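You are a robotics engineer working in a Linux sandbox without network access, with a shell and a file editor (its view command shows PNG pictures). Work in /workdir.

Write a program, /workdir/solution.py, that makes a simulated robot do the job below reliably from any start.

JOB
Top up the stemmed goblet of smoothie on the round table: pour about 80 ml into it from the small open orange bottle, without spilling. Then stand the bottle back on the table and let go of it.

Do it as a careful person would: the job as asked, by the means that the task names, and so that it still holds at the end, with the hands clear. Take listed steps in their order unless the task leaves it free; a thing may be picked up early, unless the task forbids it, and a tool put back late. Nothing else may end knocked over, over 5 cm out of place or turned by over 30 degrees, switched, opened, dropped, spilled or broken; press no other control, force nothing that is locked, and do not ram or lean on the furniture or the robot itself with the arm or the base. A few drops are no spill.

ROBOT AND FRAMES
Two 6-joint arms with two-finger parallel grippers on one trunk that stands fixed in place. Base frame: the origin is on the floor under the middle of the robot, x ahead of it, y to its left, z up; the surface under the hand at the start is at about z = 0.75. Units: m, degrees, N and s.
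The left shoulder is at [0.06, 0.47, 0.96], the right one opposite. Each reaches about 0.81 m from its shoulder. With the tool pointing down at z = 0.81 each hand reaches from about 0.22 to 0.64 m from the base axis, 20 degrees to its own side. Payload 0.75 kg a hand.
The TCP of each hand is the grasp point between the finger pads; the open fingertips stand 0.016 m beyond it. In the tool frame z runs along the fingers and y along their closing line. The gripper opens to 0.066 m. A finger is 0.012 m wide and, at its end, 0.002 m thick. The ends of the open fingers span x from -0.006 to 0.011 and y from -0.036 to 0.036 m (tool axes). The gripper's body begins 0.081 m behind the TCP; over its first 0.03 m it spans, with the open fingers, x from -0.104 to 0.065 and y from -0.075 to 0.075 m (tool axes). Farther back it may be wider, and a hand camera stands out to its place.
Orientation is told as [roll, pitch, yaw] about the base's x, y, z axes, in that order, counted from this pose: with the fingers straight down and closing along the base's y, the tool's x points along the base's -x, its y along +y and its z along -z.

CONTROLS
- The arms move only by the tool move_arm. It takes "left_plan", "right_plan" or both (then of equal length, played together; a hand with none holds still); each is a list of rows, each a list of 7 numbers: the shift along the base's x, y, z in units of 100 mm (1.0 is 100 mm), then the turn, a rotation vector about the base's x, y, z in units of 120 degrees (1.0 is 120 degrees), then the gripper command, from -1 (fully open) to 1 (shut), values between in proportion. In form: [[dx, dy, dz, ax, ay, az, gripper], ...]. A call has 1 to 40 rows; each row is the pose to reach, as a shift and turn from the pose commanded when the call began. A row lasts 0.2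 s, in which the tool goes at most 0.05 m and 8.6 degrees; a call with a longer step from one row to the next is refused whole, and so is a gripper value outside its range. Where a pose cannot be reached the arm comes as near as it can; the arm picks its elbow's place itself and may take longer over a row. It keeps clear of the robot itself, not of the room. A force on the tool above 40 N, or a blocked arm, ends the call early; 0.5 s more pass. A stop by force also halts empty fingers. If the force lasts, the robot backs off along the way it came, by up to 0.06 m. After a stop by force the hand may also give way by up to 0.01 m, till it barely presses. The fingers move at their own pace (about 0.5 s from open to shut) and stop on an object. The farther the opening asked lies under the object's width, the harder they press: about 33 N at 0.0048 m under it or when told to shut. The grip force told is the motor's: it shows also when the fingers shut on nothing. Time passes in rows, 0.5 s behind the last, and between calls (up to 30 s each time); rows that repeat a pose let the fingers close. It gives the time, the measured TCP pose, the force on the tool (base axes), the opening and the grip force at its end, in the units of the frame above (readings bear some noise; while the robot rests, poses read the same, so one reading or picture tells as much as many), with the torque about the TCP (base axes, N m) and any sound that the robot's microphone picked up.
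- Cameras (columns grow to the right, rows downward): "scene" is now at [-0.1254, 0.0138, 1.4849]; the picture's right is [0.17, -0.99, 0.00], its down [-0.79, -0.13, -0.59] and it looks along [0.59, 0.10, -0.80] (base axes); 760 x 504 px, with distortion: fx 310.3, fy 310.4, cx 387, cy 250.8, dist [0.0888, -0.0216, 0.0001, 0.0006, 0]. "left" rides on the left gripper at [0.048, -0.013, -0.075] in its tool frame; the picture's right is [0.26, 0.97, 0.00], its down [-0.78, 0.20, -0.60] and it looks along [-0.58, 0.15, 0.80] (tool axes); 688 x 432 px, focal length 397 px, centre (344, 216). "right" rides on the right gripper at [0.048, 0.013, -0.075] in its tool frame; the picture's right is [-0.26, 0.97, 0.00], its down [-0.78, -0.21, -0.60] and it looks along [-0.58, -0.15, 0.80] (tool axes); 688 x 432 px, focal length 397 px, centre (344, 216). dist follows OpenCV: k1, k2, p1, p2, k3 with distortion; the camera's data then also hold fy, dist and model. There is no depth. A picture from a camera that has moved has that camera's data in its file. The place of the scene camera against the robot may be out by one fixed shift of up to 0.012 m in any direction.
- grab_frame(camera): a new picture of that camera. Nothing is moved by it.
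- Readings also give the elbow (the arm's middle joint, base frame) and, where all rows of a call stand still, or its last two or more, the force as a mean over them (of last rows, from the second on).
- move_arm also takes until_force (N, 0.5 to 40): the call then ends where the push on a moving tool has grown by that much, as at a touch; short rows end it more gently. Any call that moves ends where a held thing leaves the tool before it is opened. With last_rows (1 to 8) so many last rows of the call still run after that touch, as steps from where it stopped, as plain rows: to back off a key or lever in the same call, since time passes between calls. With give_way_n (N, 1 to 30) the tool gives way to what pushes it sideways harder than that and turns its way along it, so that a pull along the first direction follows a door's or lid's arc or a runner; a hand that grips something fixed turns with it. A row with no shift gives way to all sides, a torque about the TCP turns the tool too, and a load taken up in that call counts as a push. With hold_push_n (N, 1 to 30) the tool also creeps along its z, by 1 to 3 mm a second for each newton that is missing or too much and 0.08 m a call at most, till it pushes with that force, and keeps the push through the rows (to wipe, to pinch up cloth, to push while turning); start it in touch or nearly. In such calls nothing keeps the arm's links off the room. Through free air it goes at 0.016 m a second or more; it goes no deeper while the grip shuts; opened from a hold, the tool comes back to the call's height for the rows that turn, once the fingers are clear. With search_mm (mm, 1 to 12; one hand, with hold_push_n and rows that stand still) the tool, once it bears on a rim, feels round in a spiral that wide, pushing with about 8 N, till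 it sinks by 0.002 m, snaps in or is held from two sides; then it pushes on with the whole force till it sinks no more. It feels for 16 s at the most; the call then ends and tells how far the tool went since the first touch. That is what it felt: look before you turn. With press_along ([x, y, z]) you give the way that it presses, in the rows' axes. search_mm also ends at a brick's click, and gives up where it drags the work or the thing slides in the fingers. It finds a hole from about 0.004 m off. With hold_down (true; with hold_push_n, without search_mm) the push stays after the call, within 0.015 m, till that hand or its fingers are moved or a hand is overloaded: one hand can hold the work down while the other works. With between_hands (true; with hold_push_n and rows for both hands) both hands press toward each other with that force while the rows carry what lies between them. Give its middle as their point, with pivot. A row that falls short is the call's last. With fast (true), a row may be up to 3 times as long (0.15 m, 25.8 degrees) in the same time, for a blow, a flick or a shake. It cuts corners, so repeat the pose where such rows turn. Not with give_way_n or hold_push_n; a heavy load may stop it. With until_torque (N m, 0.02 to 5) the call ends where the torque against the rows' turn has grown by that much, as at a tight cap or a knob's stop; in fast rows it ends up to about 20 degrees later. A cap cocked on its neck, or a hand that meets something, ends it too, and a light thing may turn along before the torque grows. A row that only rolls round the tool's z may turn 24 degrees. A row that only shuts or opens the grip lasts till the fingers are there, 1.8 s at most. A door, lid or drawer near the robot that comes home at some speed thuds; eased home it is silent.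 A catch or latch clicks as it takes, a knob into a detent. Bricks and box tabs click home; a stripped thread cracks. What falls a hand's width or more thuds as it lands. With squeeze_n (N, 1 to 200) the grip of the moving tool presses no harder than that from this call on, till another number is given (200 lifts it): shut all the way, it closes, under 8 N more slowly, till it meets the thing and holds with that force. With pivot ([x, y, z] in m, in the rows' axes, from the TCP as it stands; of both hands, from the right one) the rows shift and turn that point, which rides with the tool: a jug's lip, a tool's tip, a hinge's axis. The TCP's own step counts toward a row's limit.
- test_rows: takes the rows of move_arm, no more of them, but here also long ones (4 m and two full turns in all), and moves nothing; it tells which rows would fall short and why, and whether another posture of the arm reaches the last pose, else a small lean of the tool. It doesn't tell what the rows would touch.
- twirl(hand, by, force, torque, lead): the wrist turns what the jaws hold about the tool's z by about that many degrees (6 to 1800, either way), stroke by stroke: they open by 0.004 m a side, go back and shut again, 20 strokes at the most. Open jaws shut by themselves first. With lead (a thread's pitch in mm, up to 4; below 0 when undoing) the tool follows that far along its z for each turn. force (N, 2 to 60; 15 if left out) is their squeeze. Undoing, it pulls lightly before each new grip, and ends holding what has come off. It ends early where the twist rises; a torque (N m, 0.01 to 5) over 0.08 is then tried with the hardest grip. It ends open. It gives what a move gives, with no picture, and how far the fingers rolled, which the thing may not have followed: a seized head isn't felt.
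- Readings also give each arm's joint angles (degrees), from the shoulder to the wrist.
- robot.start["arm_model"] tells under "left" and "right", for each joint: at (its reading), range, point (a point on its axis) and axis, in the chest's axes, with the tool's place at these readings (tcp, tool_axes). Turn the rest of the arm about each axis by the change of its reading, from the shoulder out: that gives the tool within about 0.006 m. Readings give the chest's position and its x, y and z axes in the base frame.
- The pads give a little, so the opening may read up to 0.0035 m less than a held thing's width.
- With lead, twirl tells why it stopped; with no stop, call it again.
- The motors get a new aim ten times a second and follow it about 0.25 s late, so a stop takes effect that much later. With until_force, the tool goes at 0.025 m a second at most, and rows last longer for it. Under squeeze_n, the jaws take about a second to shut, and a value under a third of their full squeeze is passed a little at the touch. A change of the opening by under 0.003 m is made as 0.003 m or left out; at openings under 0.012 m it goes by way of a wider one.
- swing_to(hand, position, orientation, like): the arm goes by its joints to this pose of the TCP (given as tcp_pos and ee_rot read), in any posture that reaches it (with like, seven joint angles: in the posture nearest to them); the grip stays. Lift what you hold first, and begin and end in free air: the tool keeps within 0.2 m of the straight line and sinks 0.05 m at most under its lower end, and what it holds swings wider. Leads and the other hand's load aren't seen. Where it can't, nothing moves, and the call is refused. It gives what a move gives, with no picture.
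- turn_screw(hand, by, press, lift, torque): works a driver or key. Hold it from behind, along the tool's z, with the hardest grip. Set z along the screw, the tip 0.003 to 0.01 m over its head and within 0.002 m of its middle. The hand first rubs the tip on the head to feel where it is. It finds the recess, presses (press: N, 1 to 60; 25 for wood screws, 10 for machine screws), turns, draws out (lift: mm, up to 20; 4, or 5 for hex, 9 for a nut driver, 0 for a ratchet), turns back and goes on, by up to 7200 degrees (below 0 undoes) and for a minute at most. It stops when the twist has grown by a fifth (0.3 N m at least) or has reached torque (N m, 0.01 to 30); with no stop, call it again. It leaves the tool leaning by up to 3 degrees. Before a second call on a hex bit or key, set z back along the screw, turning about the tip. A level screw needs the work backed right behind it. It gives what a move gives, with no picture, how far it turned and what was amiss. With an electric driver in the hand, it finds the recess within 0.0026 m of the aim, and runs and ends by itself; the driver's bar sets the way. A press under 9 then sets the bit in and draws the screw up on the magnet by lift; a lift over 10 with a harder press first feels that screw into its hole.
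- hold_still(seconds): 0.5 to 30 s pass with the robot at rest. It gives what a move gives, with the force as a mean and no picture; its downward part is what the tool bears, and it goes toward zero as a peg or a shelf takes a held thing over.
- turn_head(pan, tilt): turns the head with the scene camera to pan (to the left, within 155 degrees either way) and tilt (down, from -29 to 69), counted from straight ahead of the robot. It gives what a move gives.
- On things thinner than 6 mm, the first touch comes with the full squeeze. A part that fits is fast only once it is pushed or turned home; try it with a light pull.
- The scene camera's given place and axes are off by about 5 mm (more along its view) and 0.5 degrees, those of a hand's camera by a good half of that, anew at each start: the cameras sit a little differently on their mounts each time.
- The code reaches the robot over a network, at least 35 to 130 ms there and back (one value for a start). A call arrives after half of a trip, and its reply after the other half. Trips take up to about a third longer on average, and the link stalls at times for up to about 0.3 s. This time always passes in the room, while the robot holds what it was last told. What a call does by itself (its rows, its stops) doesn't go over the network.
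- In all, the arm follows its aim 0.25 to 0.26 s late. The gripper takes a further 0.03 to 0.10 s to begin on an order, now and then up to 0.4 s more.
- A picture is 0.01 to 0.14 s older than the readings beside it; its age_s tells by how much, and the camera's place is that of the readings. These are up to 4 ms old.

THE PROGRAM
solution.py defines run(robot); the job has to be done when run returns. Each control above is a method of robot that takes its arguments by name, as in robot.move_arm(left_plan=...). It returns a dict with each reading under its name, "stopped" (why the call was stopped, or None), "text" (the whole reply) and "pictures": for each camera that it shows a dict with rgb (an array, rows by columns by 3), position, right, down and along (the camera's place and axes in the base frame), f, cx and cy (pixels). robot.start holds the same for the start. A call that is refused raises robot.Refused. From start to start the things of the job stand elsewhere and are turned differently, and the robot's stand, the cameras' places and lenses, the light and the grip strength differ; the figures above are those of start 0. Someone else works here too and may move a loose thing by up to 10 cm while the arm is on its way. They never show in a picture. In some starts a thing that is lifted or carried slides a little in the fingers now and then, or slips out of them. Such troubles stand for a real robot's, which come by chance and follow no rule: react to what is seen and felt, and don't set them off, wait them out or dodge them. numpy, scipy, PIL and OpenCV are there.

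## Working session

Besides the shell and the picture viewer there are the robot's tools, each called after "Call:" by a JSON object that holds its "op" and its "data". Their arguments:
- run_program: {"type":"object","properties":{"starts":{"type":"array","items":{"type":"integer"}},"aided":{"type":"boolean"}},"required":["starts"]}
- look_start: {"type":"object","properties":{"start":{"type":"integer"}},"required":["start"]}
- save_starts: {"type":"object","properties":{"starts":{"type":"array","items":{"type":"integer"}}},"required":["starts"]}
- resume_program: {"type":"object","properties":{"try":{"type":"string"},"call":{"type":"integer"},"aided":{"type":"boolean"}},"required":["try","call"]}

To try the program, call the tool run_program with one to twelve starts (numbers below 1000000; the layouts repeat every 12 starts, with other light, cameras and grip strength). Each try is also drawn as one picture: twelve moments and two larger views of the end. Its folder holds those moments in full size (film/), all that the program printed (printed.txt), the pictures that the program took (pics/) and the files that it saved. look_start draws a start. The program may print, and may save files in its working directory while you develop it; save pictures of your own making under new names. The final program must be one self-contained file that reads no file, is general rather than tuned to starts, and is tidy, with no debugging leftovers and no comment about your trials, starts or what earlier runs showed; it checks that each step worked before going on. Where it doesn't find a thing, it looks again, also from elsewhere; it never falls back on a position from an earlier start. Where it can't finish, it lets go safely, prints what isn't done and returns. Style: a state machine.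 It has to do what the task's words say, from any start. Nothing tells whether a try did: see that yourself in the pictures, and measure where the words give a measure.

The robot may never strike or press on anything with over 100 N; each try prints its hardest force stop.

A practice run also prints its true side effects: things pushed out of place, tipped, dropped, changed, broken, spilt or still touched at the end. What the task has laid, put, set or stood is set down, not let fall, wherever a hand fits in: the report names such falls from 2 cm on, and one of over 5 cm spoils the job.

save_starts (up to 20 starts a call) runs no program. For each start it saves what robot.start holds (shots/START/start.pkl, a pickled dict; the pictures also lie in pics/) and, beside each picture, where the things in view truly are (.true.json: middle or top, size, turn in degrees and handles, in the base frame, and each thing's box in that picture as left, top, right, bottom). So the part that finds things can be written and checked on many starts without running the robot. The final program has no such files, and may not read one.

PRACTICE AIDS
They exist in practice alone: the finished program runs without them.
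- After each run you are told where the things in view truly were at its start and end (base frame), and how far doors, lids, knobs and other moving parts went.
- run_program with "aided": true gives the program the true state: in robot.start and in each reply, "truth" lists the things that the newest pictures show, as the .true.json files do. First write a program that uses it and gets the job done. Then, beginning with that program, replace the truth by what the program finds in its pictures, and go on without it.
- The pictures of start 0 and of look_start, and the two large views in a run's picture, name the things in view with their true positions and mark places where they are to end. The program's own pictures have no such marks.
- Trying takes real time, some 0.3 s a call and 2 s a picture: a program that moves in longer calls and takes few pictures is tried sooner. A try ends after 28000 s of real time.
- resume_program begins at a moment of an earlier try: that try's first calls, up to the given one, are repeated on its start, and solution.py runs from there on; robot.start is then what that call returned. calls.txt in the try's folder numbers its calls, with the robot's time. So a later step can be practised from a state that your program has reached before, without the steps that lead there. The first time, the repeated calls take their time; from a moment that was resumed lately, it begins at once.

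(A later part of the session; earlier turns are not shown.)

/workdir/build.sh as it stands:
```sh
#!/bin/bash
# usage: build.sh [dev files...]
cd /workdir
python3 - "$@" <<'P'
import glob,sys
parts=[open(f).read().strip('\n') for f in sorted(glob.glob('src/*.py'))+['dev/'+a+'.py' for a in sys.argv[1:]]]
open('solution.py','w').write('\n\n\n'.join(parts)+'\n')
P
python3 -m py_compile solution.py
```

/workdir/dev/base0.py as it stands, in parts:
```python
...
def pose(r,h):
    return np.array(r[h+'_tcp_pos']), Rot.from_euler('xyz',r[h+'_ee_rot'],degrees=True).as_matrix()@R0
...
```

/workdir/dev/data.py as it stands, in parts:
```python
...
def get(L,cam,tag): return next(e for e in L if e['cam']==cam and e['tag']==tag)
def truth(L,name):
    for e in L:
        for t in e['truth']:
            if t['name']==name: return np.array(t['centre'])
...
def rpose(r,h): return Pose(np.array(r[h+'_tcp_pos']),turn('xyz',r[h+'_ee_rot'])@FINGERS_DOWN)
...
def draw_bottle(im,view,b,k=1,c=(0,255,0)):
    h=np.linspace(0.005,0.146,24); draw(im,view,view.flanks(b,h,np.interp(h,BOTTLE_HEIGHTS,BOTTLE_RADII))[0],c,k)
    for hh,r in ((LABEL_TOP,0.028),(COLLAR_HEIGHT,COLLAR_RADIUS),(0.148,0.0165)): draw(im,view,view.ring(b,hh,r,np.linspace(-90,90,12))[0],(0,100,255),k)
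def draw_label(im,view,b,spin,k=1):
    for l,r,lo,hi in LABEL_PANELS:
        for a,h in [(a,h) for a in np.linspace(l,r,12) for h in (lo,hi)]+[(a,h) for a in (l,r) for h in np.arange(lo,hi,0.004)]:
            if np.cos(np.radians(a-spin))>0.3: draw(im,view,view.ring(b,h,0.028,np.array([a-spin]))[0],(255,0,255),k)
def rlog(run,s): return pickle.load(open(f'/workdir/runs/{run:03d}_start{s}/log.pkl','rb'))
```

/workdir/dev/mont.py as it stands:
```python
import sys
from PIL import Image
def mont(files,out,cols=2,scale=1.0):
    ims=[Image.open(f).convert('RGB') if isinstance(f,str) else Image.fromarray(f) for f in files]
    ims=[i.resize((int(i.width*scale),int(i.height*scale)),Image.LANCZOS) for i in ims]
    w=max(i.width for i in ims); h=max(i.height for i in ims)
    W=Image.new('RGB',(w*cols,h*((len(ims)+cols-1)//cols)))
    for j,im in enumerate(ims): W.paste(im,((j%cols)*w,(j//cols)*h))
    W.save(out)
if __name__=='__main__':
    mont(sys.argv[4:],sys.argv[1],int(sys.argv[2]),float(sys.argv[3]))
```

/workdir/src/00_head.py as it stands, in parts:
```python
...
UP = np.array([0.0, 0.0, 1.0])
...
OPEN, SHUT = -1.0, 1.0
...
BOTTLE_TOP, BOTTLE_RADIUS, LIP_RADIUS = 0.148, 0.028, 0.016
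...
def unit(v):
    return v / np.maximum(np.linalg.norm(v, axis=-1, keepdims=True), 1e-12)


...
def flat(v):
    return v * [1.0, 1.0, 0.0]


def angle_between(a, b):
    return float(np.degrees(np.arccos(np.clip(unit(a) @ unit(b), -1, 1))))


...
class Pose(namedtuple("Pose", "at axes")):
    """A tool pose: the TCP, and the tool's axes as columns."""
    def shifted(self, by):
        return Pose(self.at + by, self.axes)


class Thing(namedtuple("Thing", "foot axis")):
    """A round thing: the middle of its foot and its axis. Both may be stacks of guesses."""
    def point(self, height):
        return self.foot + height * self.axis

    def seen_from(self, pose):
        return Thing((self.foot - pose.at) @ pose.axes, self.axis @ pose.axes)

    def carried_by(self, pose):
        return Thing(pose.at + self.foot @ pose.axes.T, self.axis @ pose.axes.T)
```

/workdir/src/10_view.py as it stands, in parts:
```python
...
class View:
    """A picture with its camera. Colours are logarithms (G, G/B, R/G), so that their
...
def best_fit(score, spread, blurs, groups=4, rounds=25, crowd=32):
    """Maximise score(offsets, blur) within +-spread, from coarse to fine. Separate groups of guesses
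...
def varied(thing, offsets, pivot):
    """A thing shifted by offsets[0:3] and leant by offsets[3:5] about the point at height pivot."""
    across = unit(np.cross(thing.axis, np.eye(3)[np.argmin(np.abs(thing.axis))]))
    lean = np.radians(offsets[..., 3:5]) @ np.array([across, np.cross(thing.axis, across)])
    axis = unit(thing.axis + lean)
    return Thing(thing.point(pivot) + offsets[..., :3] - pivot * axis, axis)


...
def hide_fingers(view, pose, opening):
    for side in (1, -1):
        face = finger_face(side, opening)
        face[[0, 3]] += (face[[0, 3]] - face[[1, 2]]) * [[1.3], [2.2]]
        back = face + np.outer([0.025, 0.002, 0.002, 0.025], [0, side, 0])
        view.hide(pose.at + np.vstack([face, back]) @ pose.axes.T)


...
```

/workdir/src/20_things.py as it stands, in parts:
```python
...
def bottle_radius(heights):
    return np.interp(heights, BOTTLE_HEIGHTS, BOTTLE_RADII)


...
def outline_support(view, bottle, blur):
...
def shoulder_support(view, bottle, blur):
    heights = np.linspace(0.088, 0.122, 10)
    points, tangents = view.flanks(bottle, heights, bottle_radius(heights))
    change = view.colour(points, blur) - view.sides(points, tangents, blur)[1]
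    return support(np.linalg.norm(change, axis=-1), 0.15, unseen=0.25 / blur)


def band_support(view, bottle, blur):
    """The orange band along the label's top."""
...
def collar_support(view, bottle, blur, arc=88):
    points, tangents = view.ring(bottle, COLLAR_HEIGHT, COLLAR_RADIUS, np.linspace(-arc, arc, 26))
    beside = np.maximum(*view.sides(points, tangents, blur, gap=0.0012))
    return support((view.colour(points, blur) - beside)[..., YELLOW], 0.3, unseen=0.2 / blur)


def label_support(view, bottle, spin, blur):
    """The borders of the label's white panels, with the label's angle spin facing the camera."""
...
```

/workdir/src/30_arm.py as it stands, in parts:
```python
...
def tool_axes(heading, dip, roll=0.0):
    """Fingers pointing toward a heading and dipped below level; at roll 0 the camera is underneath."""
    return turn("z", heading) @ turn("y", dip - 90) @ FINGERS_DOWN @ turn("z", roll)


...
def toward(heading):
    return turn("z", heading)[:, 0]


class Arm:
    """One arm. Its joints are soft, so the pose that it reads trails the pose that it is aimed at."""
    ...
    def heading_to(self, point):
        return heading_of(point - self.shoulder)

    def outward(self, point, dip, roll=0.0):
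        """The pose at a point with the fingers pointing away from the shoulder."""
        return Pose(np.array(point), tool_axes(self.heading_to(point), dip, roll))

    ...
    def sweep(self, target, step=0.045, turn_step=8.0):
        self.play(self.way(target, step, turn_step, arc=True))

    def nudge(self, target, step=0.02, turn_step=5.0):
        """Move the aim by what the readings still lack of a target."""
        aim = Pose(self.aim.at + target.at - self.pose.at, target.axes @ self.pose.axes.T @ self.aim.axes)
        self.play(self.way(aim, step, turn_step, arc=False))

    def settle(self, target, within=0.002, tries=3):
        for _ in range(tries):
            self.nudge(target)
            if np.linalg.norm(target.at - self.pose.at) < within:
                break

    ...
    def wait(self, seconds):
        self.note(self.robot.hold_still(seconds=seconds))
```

View /tmp/a.png

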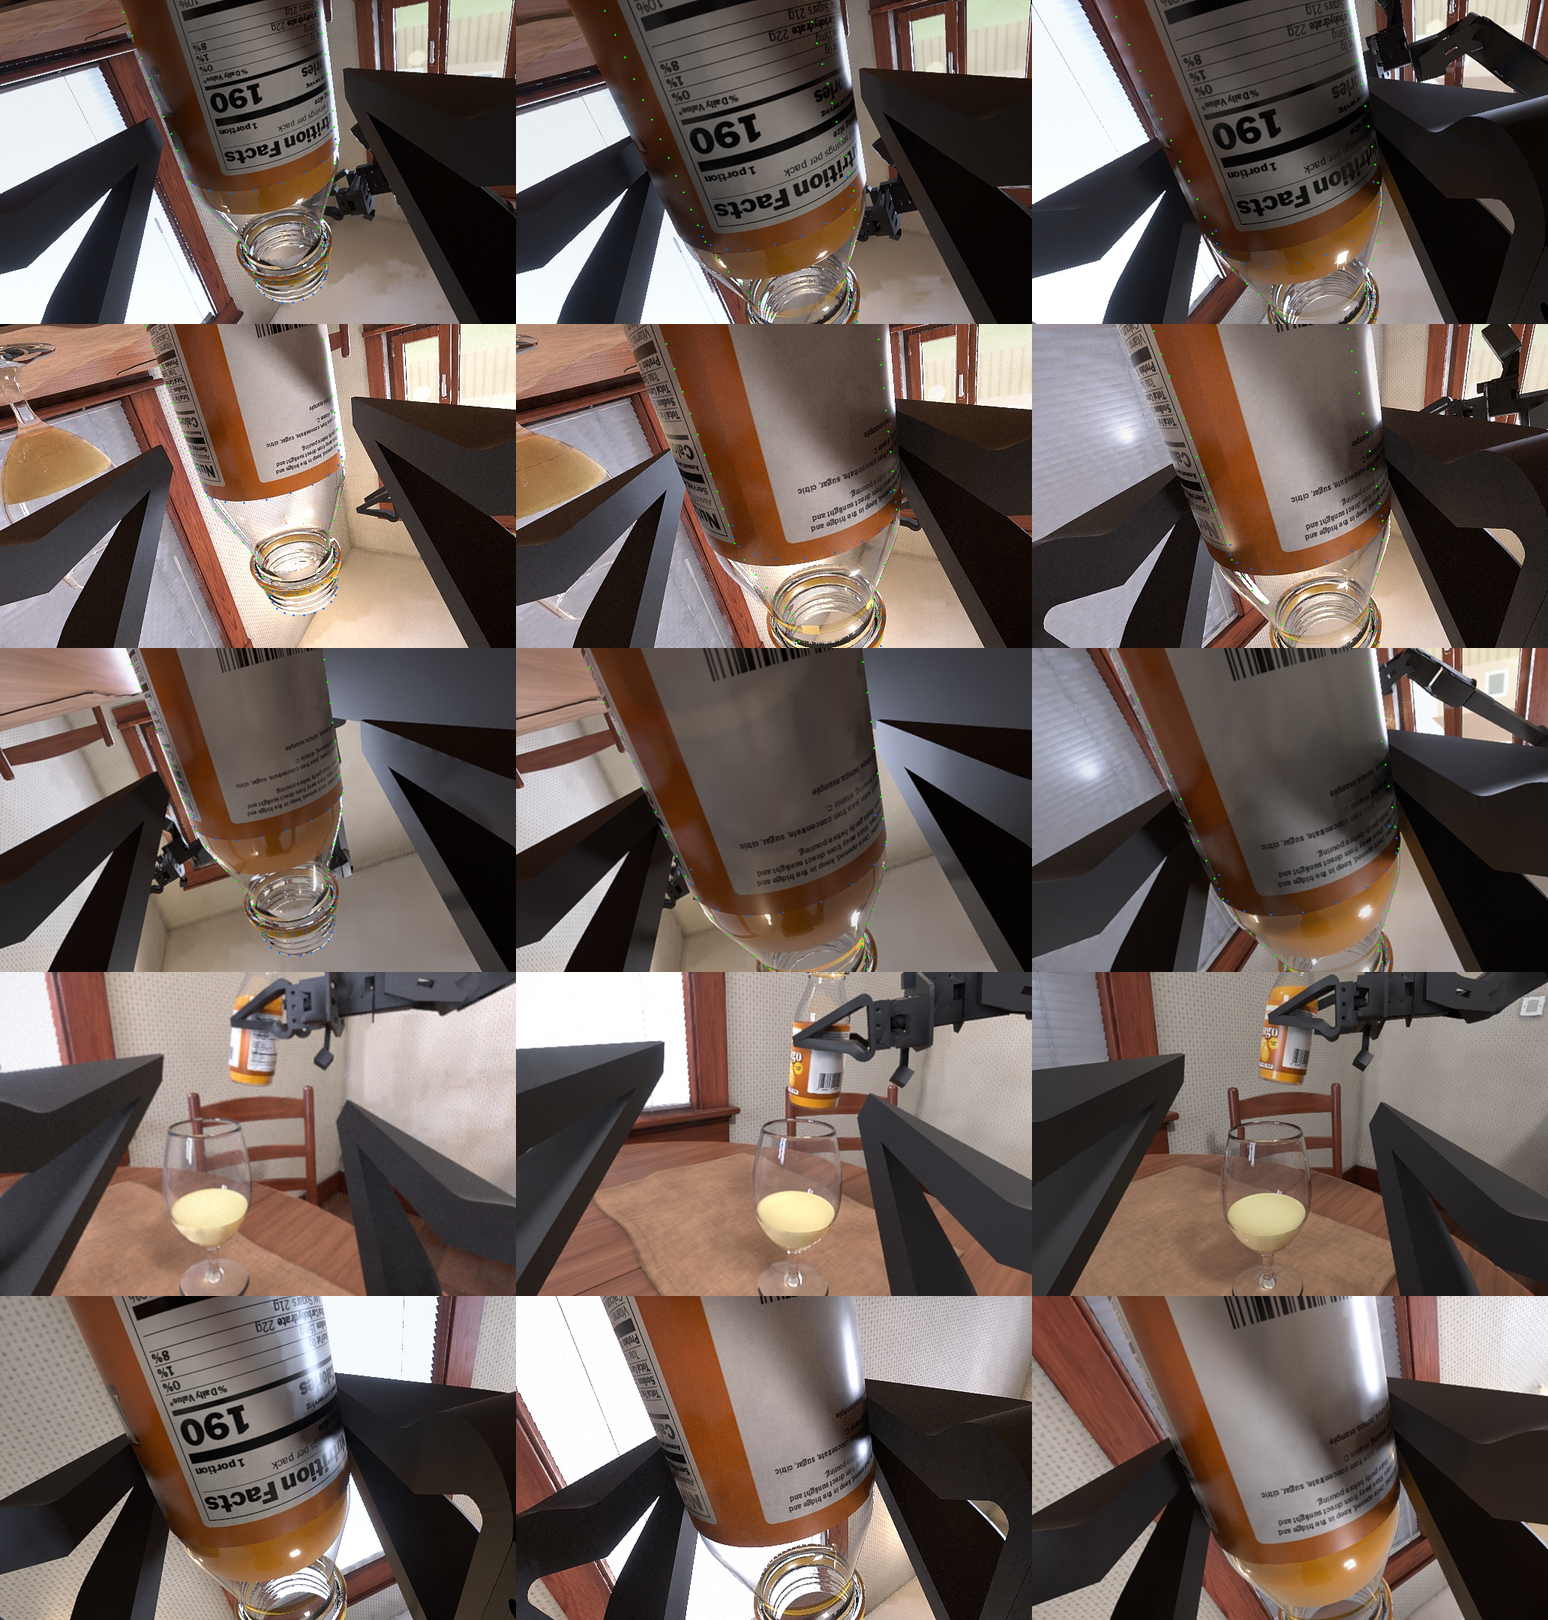

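```bash
cd /workdir/dev && cat > t5.py <<'E'
from data import *
import data
np.set_printoptions(precision=2)
ims=[]
def terms(view,b,spin,blur):
    b=Thing(b.foot[None,None],b.axis[None,None])
    return np.array([outline_support(view,b,blur),shoulder_support(view,b,blur),band_support(view,b,blur),collar_support(view,b,blur),label_support(view,b,np.full((1,1,1),spin),blur)]).ravel()
for s in (1,9,5):
    L=rlog(11,s); b=Thing(*get(L,'right','near')['notes']['b'])
    for tag in ('near','near2','mid','in','shut'):
        e=get(L,'right',tag); v=View(e['pic']); v.origin=e['notes']['origin']; P=rpose(e['r'],'right'); hide_fingers(v,P,e['r']['right_opening'])
        spins=np.arange(0,360,3.); spin=spins[np.argmax(label_support(v,b,spins[:,None,None],6.0))]
        def sc(t,blur):
            x=varied(b,t[:,None],0.083)
            return 0.55*(0.3*outline_support(v,x,blur)+0.1*shoulder_support(v,x,blur)+0.2*band_support(v,x,blur)+0.2*collar_support(v,x,blur))+0.45*label_support(v,x,spin+t[:,None,5:],blur)
        o,q=best_fit(sc,[.005,.005,.005,2,2,12],(4,2,1))
        b=varied(b,o,0.083); old=Thing(*e['notes']['b']); spins=np.arange(0,360,.5); so=spins[np.argmax(label_support(v,old,spins[:,None,None],1.0))]
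        print(s,tag,b.seen_from(P).point(.072)*1000,round(q,2),terms(v,b,spin+o[5],1),round(spin+o[5]),'| old',terms(v,old,so,1),so)
        if tag in('in',):
            im=e['pic']['rgb'].copy(); draw_bottle(im,v,b); draw_label(im,v,b,spin+o[5]); ims.append(im)
            ims.append(np.clip((v.colours[...,[2,1,1]]*[1,1,0])*150+30,0,255).astype(np.uint8))
mont(ims,'/tmp/a.png',2,1)
E
python3 t5.py
```

```text
1 near [-26.69   2.34  67.96] 0.43 [0.61 0.57 0.45 0.6  0.41] 180 | old [0.65 0.55 0.45 0.59 0.41] 180.0
1 near2 [-14.22  -1.15  52.03] 0.37 [0.57 0.53 0.38 0.56 0.31] 54 | old [0.57 0.53 0.38 0.55 0.35] 178.5
1 mid [-4.48  0.19 18.68] 0.38 [0.61 0.51 0.33 0.44 0.38] 176 | old [0.6  0.53 0.32 0.45 0.39] 176.0
1 in [-1.61 -1.35 -6.22] 0.36 [0.53 0.59 0.28 0.26 0.39] 172 | old [0.32 0.52 0.39 0.27 0.29] 156.0
1 shut [-6.02 -1.7  -2.58] 0.33 [0.45 0.69 0.33 0.23 0.35] 48 | old [0.46 0.43 0.36 0.17 0.28] 172.5
9 near [-27.56  -0.69  66.38] 0.47 [0.59 0.56 0.47 0.61 0.5 ] 69 | old [0.59 0.56 0.47 0.61 0.5 ] 68.5
9 near2 [-8.72  2.07 46.41] 0.45 [0.58 0.47 0.46 0.64 0.47] 68 | old [0.59 0.5  0.45 0.64 0.47] 68.5
9 mid [-6.58  1.53 28.36] 0.42 [0.58 0.44 0.43 0.5  0.44] 69 | old [0.58 0.44 0.43 0.51 0.44] 68.5
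9 in [ 1.6   6.08 -5.62] 0.38 [0.49 0.44 0.4  0.27 0.45] 70 | old [0.57 0.41 0.48 0.26 0.39] 186.0
9 shut [-0.23  0.04 -4.9 ] 0.38 [0.43 0.59 0.43 0.29 0.43] 68 | old [0.42 0.64 0.48 0.24 0.41] 186.5
5 near [-23.82   3.1   65.88] 0.45 [0.59 0.6  0.43 0.57 0.46] 58 | old [0.59 0.6  0.43 0.57 0.46] 58.0
5 near2 [-11.8    0.22  48.76] 0.45 [0.58 0.65 0.41 0.58 0.46] 57 | old [0.58 0.65 0.41 0.57 0.46] 57.0
5 mid [-5.93 -1.61 24.89] 0.42 [0.58 0.61 0.35 0.51 0.44] 54 | old [0.58 0.61 0.35 0.51 0.44] 54.5
5 in [-3.77 -0.67 -1.92] 0.34 [0.57 0.44 0.38 0.26 0.34] 49 | old [0.53 0.42 0.36 0.25 0.4 ] 52.0
5 shut [-4.59 -0.5  -1.74] 0.35 [0.44 0.48 0.42 0.26 0.4 ] 52 | old [0.44 0.48 0.42 0.26 0.4 ] 52.0
```

View /tmp/a.png

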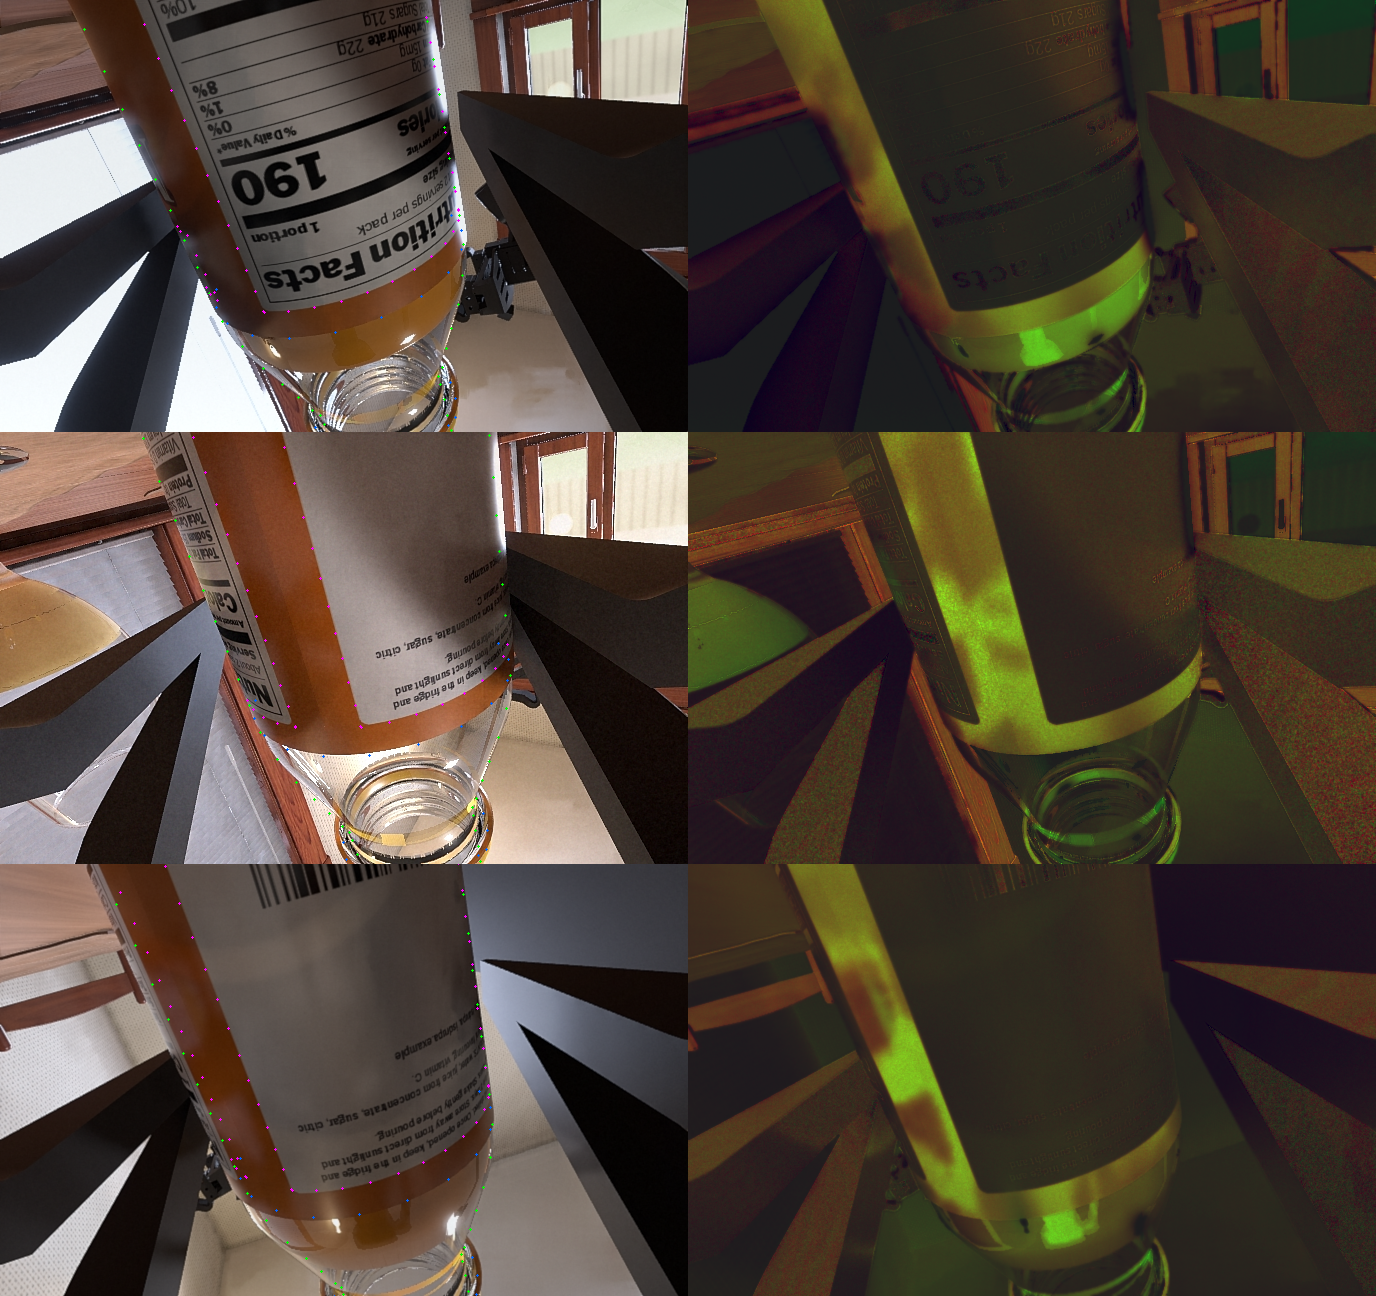

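```bash
cd /workdir && tail -5 runs/011_start1/calls.txt | cut -c1-200; cat > dev/exp5.py <<'E'
def run(robot):
    R, L = Arm(robot,'right'), Arm(robot,'left'); R.grip=SHUT
    ax=np.array([-np.cos(.21),0,-np.sin(.21)]); held=Thing(np.array([-.004,0,-.003])-0.072*ax,ax)
    def pics(*cs):
        for c in cs: robot.grab_frame(camera=c)
    pics('scene'); G=np.array(robot.truth['goblet']['centre']); rim=G+[0,0,0.085]
    R.aim=R.outward(flat(G)+0.1*toward(R.heading_to(G)-97)+1.03*UP,5)
    def lip(b): return b.point(BOTTLE_TOP)+LIP_RADIUS*unit(b.axis[2]*b.axis-UP)
    def err(): return np.array(robot.truth['smoothie bottle']['centre'])-held.carried_by(R.pose).point(0.074)
    def pour_pose(roll,e):
        at=R.pose.at
        for i in range(3):
            P=R.outward(at,5,-roll); b=held.carried_by(P)
            at=at+rim-0.012*unit(flat(b.axis))+(0.014+0.025/np.tan(np.radians(roll)))*UP-lip(b)-e
        return R.outward(at,5,-roll)
    P=pour_pose(40,err()); R.sweep(P.shifted(0.03*UP),0.03,5); robot.tag='pre'; pics('scene','left')
    R.settle(pour_pose(45,err())); robot.tag='45'; pics('scene','left','right')
    for roll in (50,54,57,60,62,64,66,68,70,72,74,76):
        R.nudge(pour_pose(roll,err()),turn_step=1.5); robot.tag=str(roll); pics('left'); t=R.clock; R.wait(1.0); pics('left')
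        b=held.carried_by(R.pose); print(roll,t,R.clock,'tilt',round(angle_between(b.axis,UP),1),robot.truth['smoothie bottle']['tilt'],'lip',(lip(b)+err()-rim)*1000,robot.last['right_mean force'],robot.last['right_ft_torque'])
    pics('scene','right'); print(robot.last['text'])
    R.nudge(pour_pose(45,err()),turn_step=6); robot.tag='back'; pics('left','scene','right')
E
./build.sh exp5 spy
```

```text
32 56.8 s move_arm
33 57.9 s move_arm
34 58.0 s grab_frame
35 58.1 s grab_frame
36 58.2 s grab_frame
```

Call:
{"op": "resume_program", "data": {"try": "011_start1", "call": 33, "aided": true}}

```text
start 1: the program ran to its end; ended at 105 s after 63 calls; force stops 0; side effects: bottle mango tipped; bottle mango is still touched; goblet right is still touched; picture: runs/012_start1/film.png
truly, at the start (base frame, m): smoothie bottle middle [0.346, 0.039, 0.824], turned 55.0 degrees; goblet middle [0.655, -0.119, 0.837], turned 84.0 degrees; lid middle [0.38, 0.23, 0.757], turned -90.0 degrees
truly, at the end (base frame, m): smoothie bottle middle [0.702, -0.18, 0.942], turned 29.0 degrees; goblet middle [0.654, -0.116, 0.838], turned 83.0 degrees; placemat middle [0.745, -0.036, 0.752], its own corners [[0.501, 0.122, 0.752], [0.51, -0.194, 0.752], [0.973, -0.185, 0.753], [0.964, 0.131, 0.752]], 100% lying open; lid middle [0.38, 0.23, 0.757], turned -90.0 degrees
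50 65.7 67.4 tilt 49.7 53 lip [ 6.2 -7.1 33.6] [-4.29, -2.36, 0.97] [0.22, -0.09, 0.04]
54 69.2 71.0 tilt 53.7 57 lip [ 7.9 -8.4 26.9] [7.7, 3.4, -2.84] [-0.05, 0.18, 0.01]
57 72.5 74.3 tilt 56.3 60 lip [  7.4 -10.2  21.8] [12.24, 6.84, -7.63] [0.2, -0.05, -0.11]
60 75.8 77.6 tilt 60.0 63 lip [ 6.9 -9.5 17.1] [11.37, 4.46, -10.63] [-0.01, -0.01, 0.07]
62 78.7 80.5 tilt 61.4 65 lip [ 7.1 -9.4 25.4] [10.87, 5.52, -11.07] [0.13, 0.0, -0.02]
64 81.8 83.6 tilt 63.4 67 lip [ 6.7 -9.8 29.8] [16.59, 8.44, -12.37] [0.33, -0.31, -0.07]
66 85.0 86.7 tilt 65.5 69 lip [  6.4 -10.2  27.2] [15.56, 7.88, -11.31] [0.25, -0.17, -0.08]
68 88.1 89.8 tilt 67.5 71 lip [ 6.4 -9.6 23.5] [5.11, 2.73, -9.56] [0.18, -0.13, -0.02]
70 91.2 92.9 tilt 69.7 73 lip [  7.6 -10.9  22.7] [5.28, 1.83, -8.46] [-0.09, 0.19, 0.07]
72 94.1 95.8 tilt 71.2 74 lip [  6.8 -10.1  22.7] [1.64, 1.31, -8.52] [0.26, -0.06, -0.05]
74 97.2 99.0 tilt 73.5 77 lip [  7.5 -10.   21.7] [-0.74, -0.6, -6.91] [-0.05, 0.23, 0.01]
76 100.1 101.9 tilt 75.4 78 lip [ 7.4 -9.9 20.2] [5.61, 1.64, -9.93] [0.19, -0.4, 0.05]
clock: 101.9
left_tcp_pos: [0.5401, -0.0053, 0.9566]
left_ee_rot: [-141.9, 66.2, -4.1]
left_force: [-0.8, 1.5, 3.2]
left_mean force: [-1.4, 1.5, 2.42]
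left_ft_torque: [0.06, 0.0, -0.02]
left_opening: 0.0659
left_finger_force: 0.1
left_joint angles: [44.7, 51.1, 0.0, 83.1, 0.0, -62.7, 164.8]
left_elbow: [0.2529, 0.2799, 1.102]
right_tcp_pos: [0.7137, -0.1681, 0.929]
right_ee_rot: [-85.0, -13.9, 113.7]
right_force: [6.2, 2.1, -10.0]
right_mean force: [5.61, 1.64, -9.93]
right_ft_torque: [0.19, -0.4, 0.05]
right_opening: 0.0486
right_finger_force: 25.1
right_joint angles: [24.8, 50.0, 0.0, 72.6, -0.2, -27.7, -75.9]
right_elbow: [0.3031, -0.3579, 1.107]
chest position: [-0.0001, -0.0001, 0.96]
chest axes: [[1.0, 0.0, 0.0], [0.0, 1.0, 0.0], [0.0, 0.0, 1.0]]
head pan, tilt: [0.0, 47.9]
```

```bash
cd /workdir/dev && cat > v3.py <<'E'
from data import *
L=rlog(int(sys.argv[1]),int(sys.argv[2])); ims=[]
for e in L:
    if e['cam']=='left':
        im=np.ascontiguousarray(e['pic']['rgb'][20:420,190:410]); cv2.putText(im,e['tag'],(2,390),0,0.6,(255,255,255),2); ims.append(im)
mont(ims,'/tmp/a.png',7,1)
E
python3 v3.py 12 1
```

```text
(no output)
```

View /tmp/a.png

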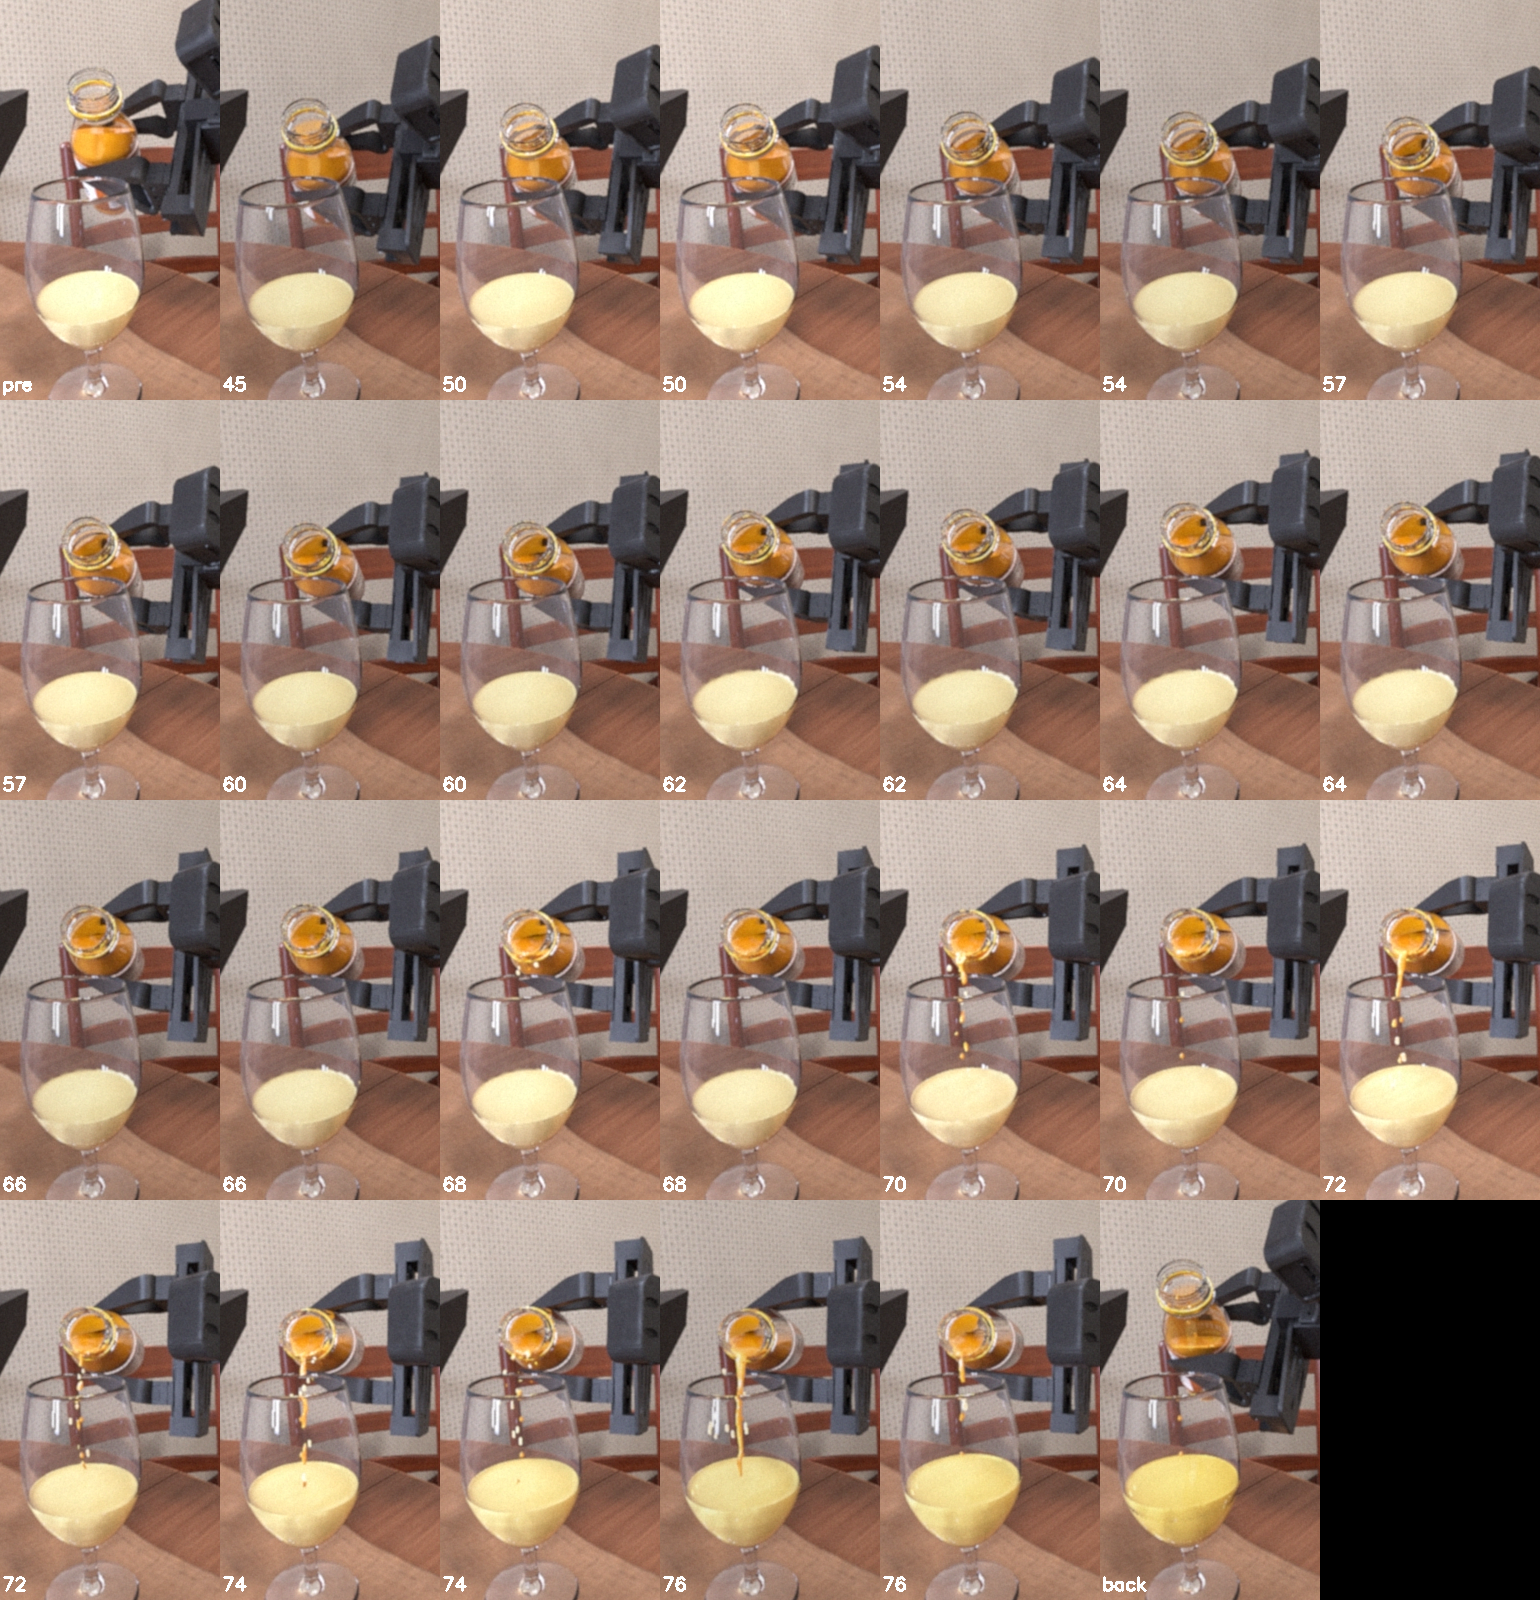

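```bash
cd /workdir/dev && cat > v4.py <<'E'
from data import *
L=rlog(12,1)
ims=[get(L,'right','45')['pic']['rgb'],get(L,'right','76')['pic']['rgb']]
for t in ('45','76'): ims.append(cv2.resize(get(L,'scene',t)['pic']['rgb'][120:228,390:562],None,fx=4,fy=4,interpolation=cv2.INTER_CUBIC))
ims.append(cv2.resize(get(rlog(11,9),'left','over')['pic']['rgb'][0:180,340:570],None,fx=3,fy=3,interpolation=cv2.INTER_CUBIC))
ims.append(cv2.resize(get(L,'left','76')['pic']['rgb'][80:260,240:470],None,fx=3,fy=3,interpolation=cv2.INTER_CUBIC))
mont(ims,'/tmp/a.png',2,1)
E
python3 v4.py
```

```text
(no output)
```

View /tmp/a.png

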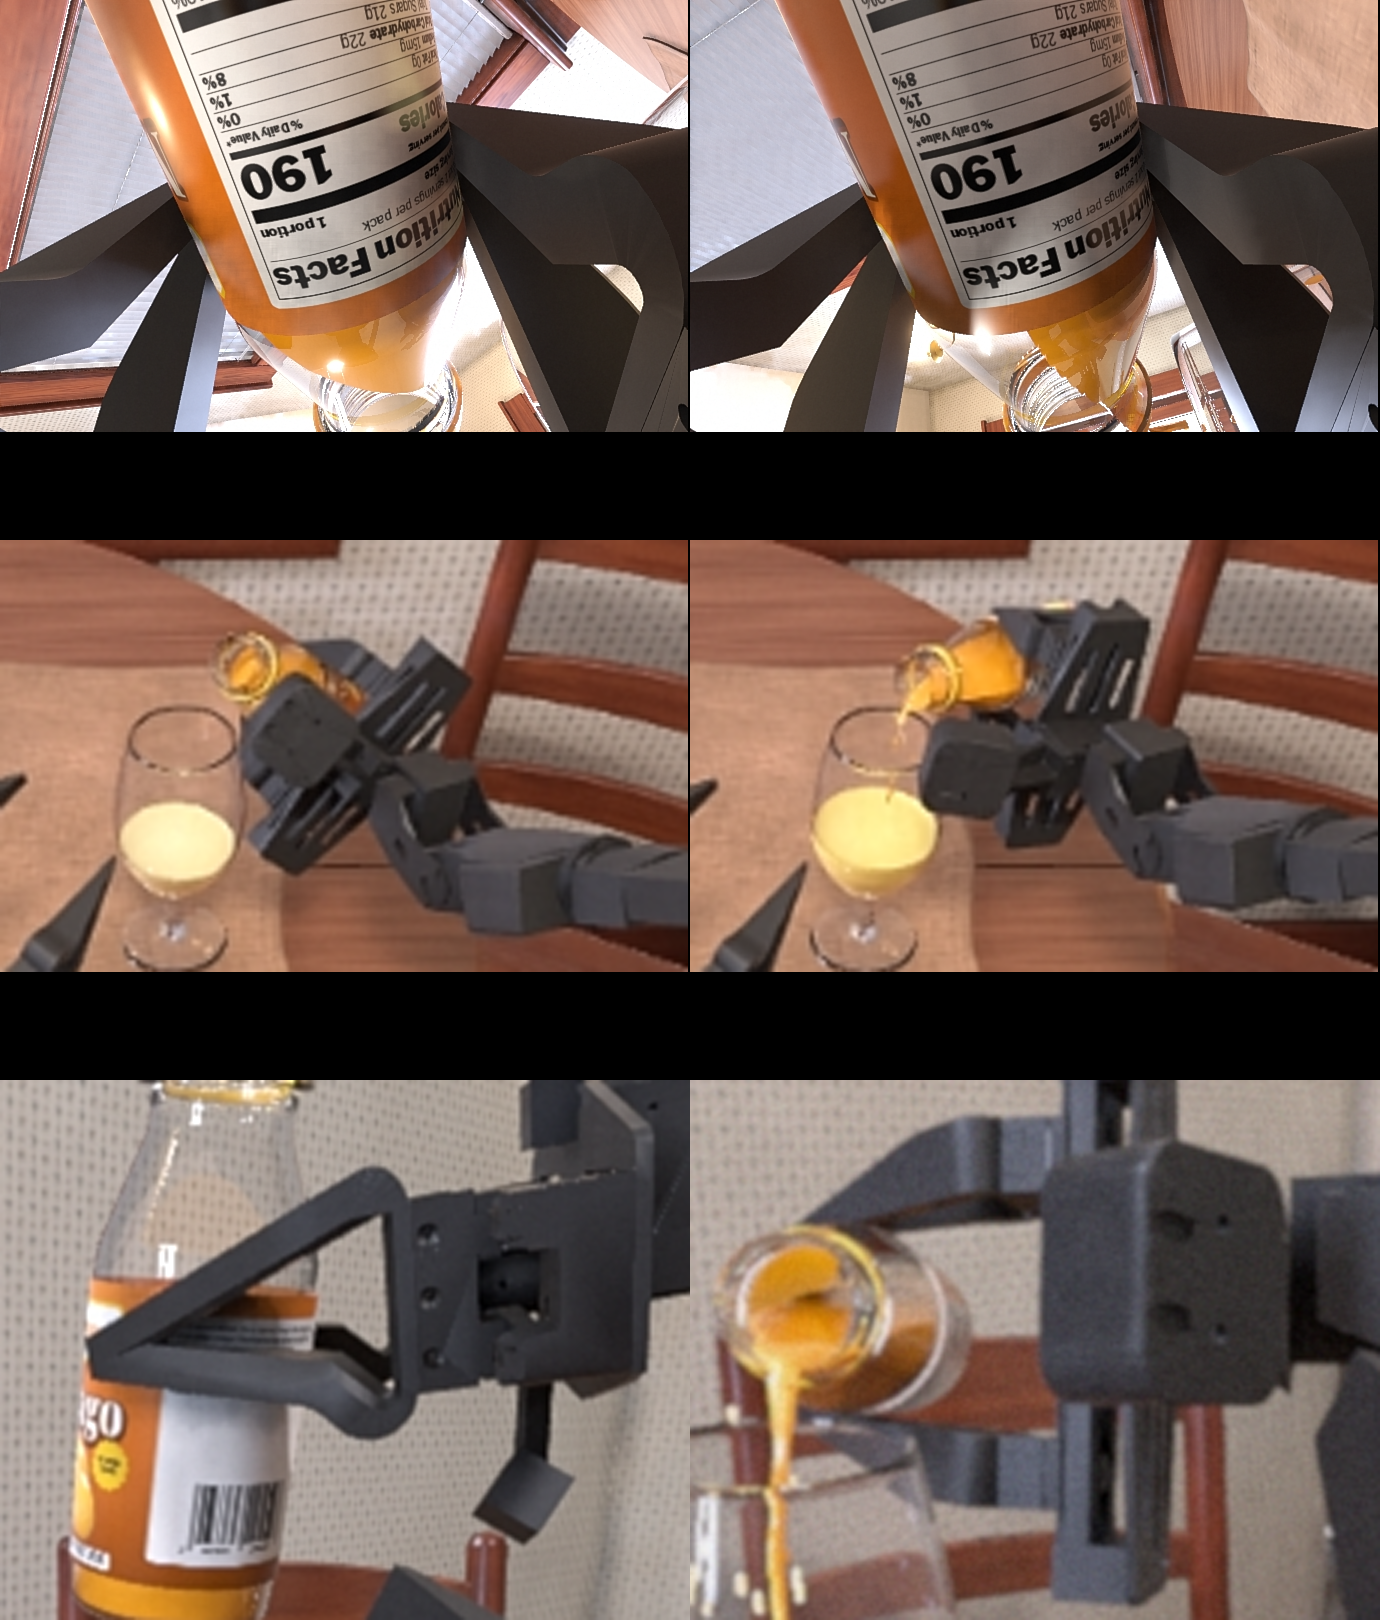

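```bash
cd /workdir/dev && cat > c1.py <<'E'
from data import *
def seg(a,b,n=12): return np.linspace(a,b,n)
y0=0.0245
H=np.vstack([seg([-.003,y0,.016],[-.029,y0+.002,-.045]),seg([-.003,y0+.003,.016],[-.029,y0+.022,-.045]),seg([-.029,y0+.022,-.045],[-.024,y0+.022,-.07]),seg([-.029,y0,-.045],[-.029,y0+.022,-.045]),
 seg([-.022,0,-.07],[-.022,.072,-.07]),seg([-.05,.022,-.07],[-.098,.022,-.062]),seg([-.098,-.022,-.062],[-.098,.022,-.062])])
def lip(b): return b.point(BOTTLE_TOP)+LIP_RADIUS*unit(b.axis[2]*b.axis-UP)
gz=np.linspace(-.11,0,40); gr=np.interp(gz,[-.11,-.09,-.07,-.05,-.02,0],[.02,.036,.041,.0405,.037,.033])
def clear(P): 
    r=np.hypot(P[:,0],P[:,1]); return np.hypot(r[:,None]-gr,P[:,2:]-gz).min()
def cfg(h,gd,roll,dip,back,up,depth=-.003):
    ax=np.array([-np.cos(np.radians(gd)),0,-np.sin(np.radians(gd))]); held=Thing(np.array([0,0,depth])-h*ax,ax)
    P=Pose(np.zeros(3),tool_axes(0,dip,-roll)); b=held.carried_by(P); P=P.shifted(-back*unit(flat(b.axis))+up*UP-lip(b)); b=held.carried_by(P)
    hs=np.linspace(0,.148,40); under=b.point(hs[:,None])+bottle_radius(hs)[:,None]*unit(b.axis[2]*b.axis-UP)
    return clear(P.at+H@P.axes.T)*1000,clear(under)*1000
print(cfg(.068,12,57,5,.012,.022),cfg(.068,12,60,5,.012,.017),cfg(.068,12,45,5,.012,.039),cfg(.068,12,54,5,.012,.027))
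for h,gd in ((.07,12),(.07,4),(.06,10),(.055,14),(.05,16),(.045,20)):
  for back in (.012,.006):
    print(h,gd,back,[(roll,round(1000*next(u for u in np.arange(.1,-0.01,-.001) if min(cfg(h,gd,roll,5,back,u))<12))) for roll in (40,45,50,55,60,65,70,75,80,90)], 'cam clearance',round(1000*(h+.081*np.sin(np.radians(gd))-.065*np.cos(np.radians(gd)))))
E
python3 c1.py
```

```text
(np.float64(6.825268735284915), np.float64(4.758065782795809)) (np.float64(8.855514911371309), np.float64(3.1717853265044345)) (np.float64(0.8814769428437618), np.float64(6.212928767813797)) (np.float64(4.709658699536134), np.float64(6.068785368143118))
0.07 12 0.012 [(40, 71), (45, 68), (50, 64), (55, 58), (60, 44), (65, 26), (70, 22), (75, 19), (80, 16), (90, 12)] cam clearance 23
0.07 12 0.006 [(40, 73), (45, 69), (50, 66), (55, 61), (60, 56), (65, 45), (70, 27), (75, 23), (80, 20), (90, 14)] cam clearance 23
0.07 4 0.012 [(40, 71), (45, 65), (50, 50), (55, 36), (60, 30), (65, 26), (70, 22), (75, 19), (80, 16), (90, 12)] cam clearance 11
0.07 4 0.006 [(40, 74), (45, 69), (50, 63), (55, 53), (60, 37), (65, 31), (70, 27), (75, 23), (80, 19), (90, 13)] cam clearance 11
0.06 10 0.012 [(40, 77), (45, 70), (50, 54), (55, 36), (60, 30), (65, 26), (70, 22), (75, 19), (80, 16), (90, 12)] cam clearance 10
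0.06 10 0.006 [(40, 79), (45, 74), (50, 68), (55, 53), (60, 37), (65, 32), (70, 27), (75, 23), (80, 20), (90, 14)] cam clearance 10
0.055 14 0.012 [(40, 79), (45, 74), (50, 66), (55, 40), (60, 30), (65, 26), (70, 22), (75, 19), (80, 16), (90, 14)] cam clearance 12
0.055 14 0.006 [(40, 81), (45, 77), (50, 71), (55, 62), (60, 37), (65, 32), (70, 27), (75, 23), (80, 20), (90, 14)] cam clearance 12
0.05 16 0.012 [(40, 93), (45, 77), (50, 68), (55, 35), (60, 30), (65, 26), (70, 22), (75, 19), (80, 16), (90, 15)] cam clearance 10
0.05 16 0.006 [(40, 92), (45, 79), (50, 73), (55, 62), (60, 37), (65, 32), (70, 27), (75, 23), (80, 20), (90, 15)] cam clearance 10
0.045 20 0.012 [(40, 100), (45, 99), (50, 87), (55, 44), (60, 30), (65, 26), (70, 22), (75, 19), (80, 18), (90, 15)] cam clearance 12
0.045 20 0.006 [(40, 100), (45, 99), (50, 93), (55, 68), (60, 37), (65, 31), (70, 27), (75, 23), (80, 20), (90, 15)] cam clearance 12
```

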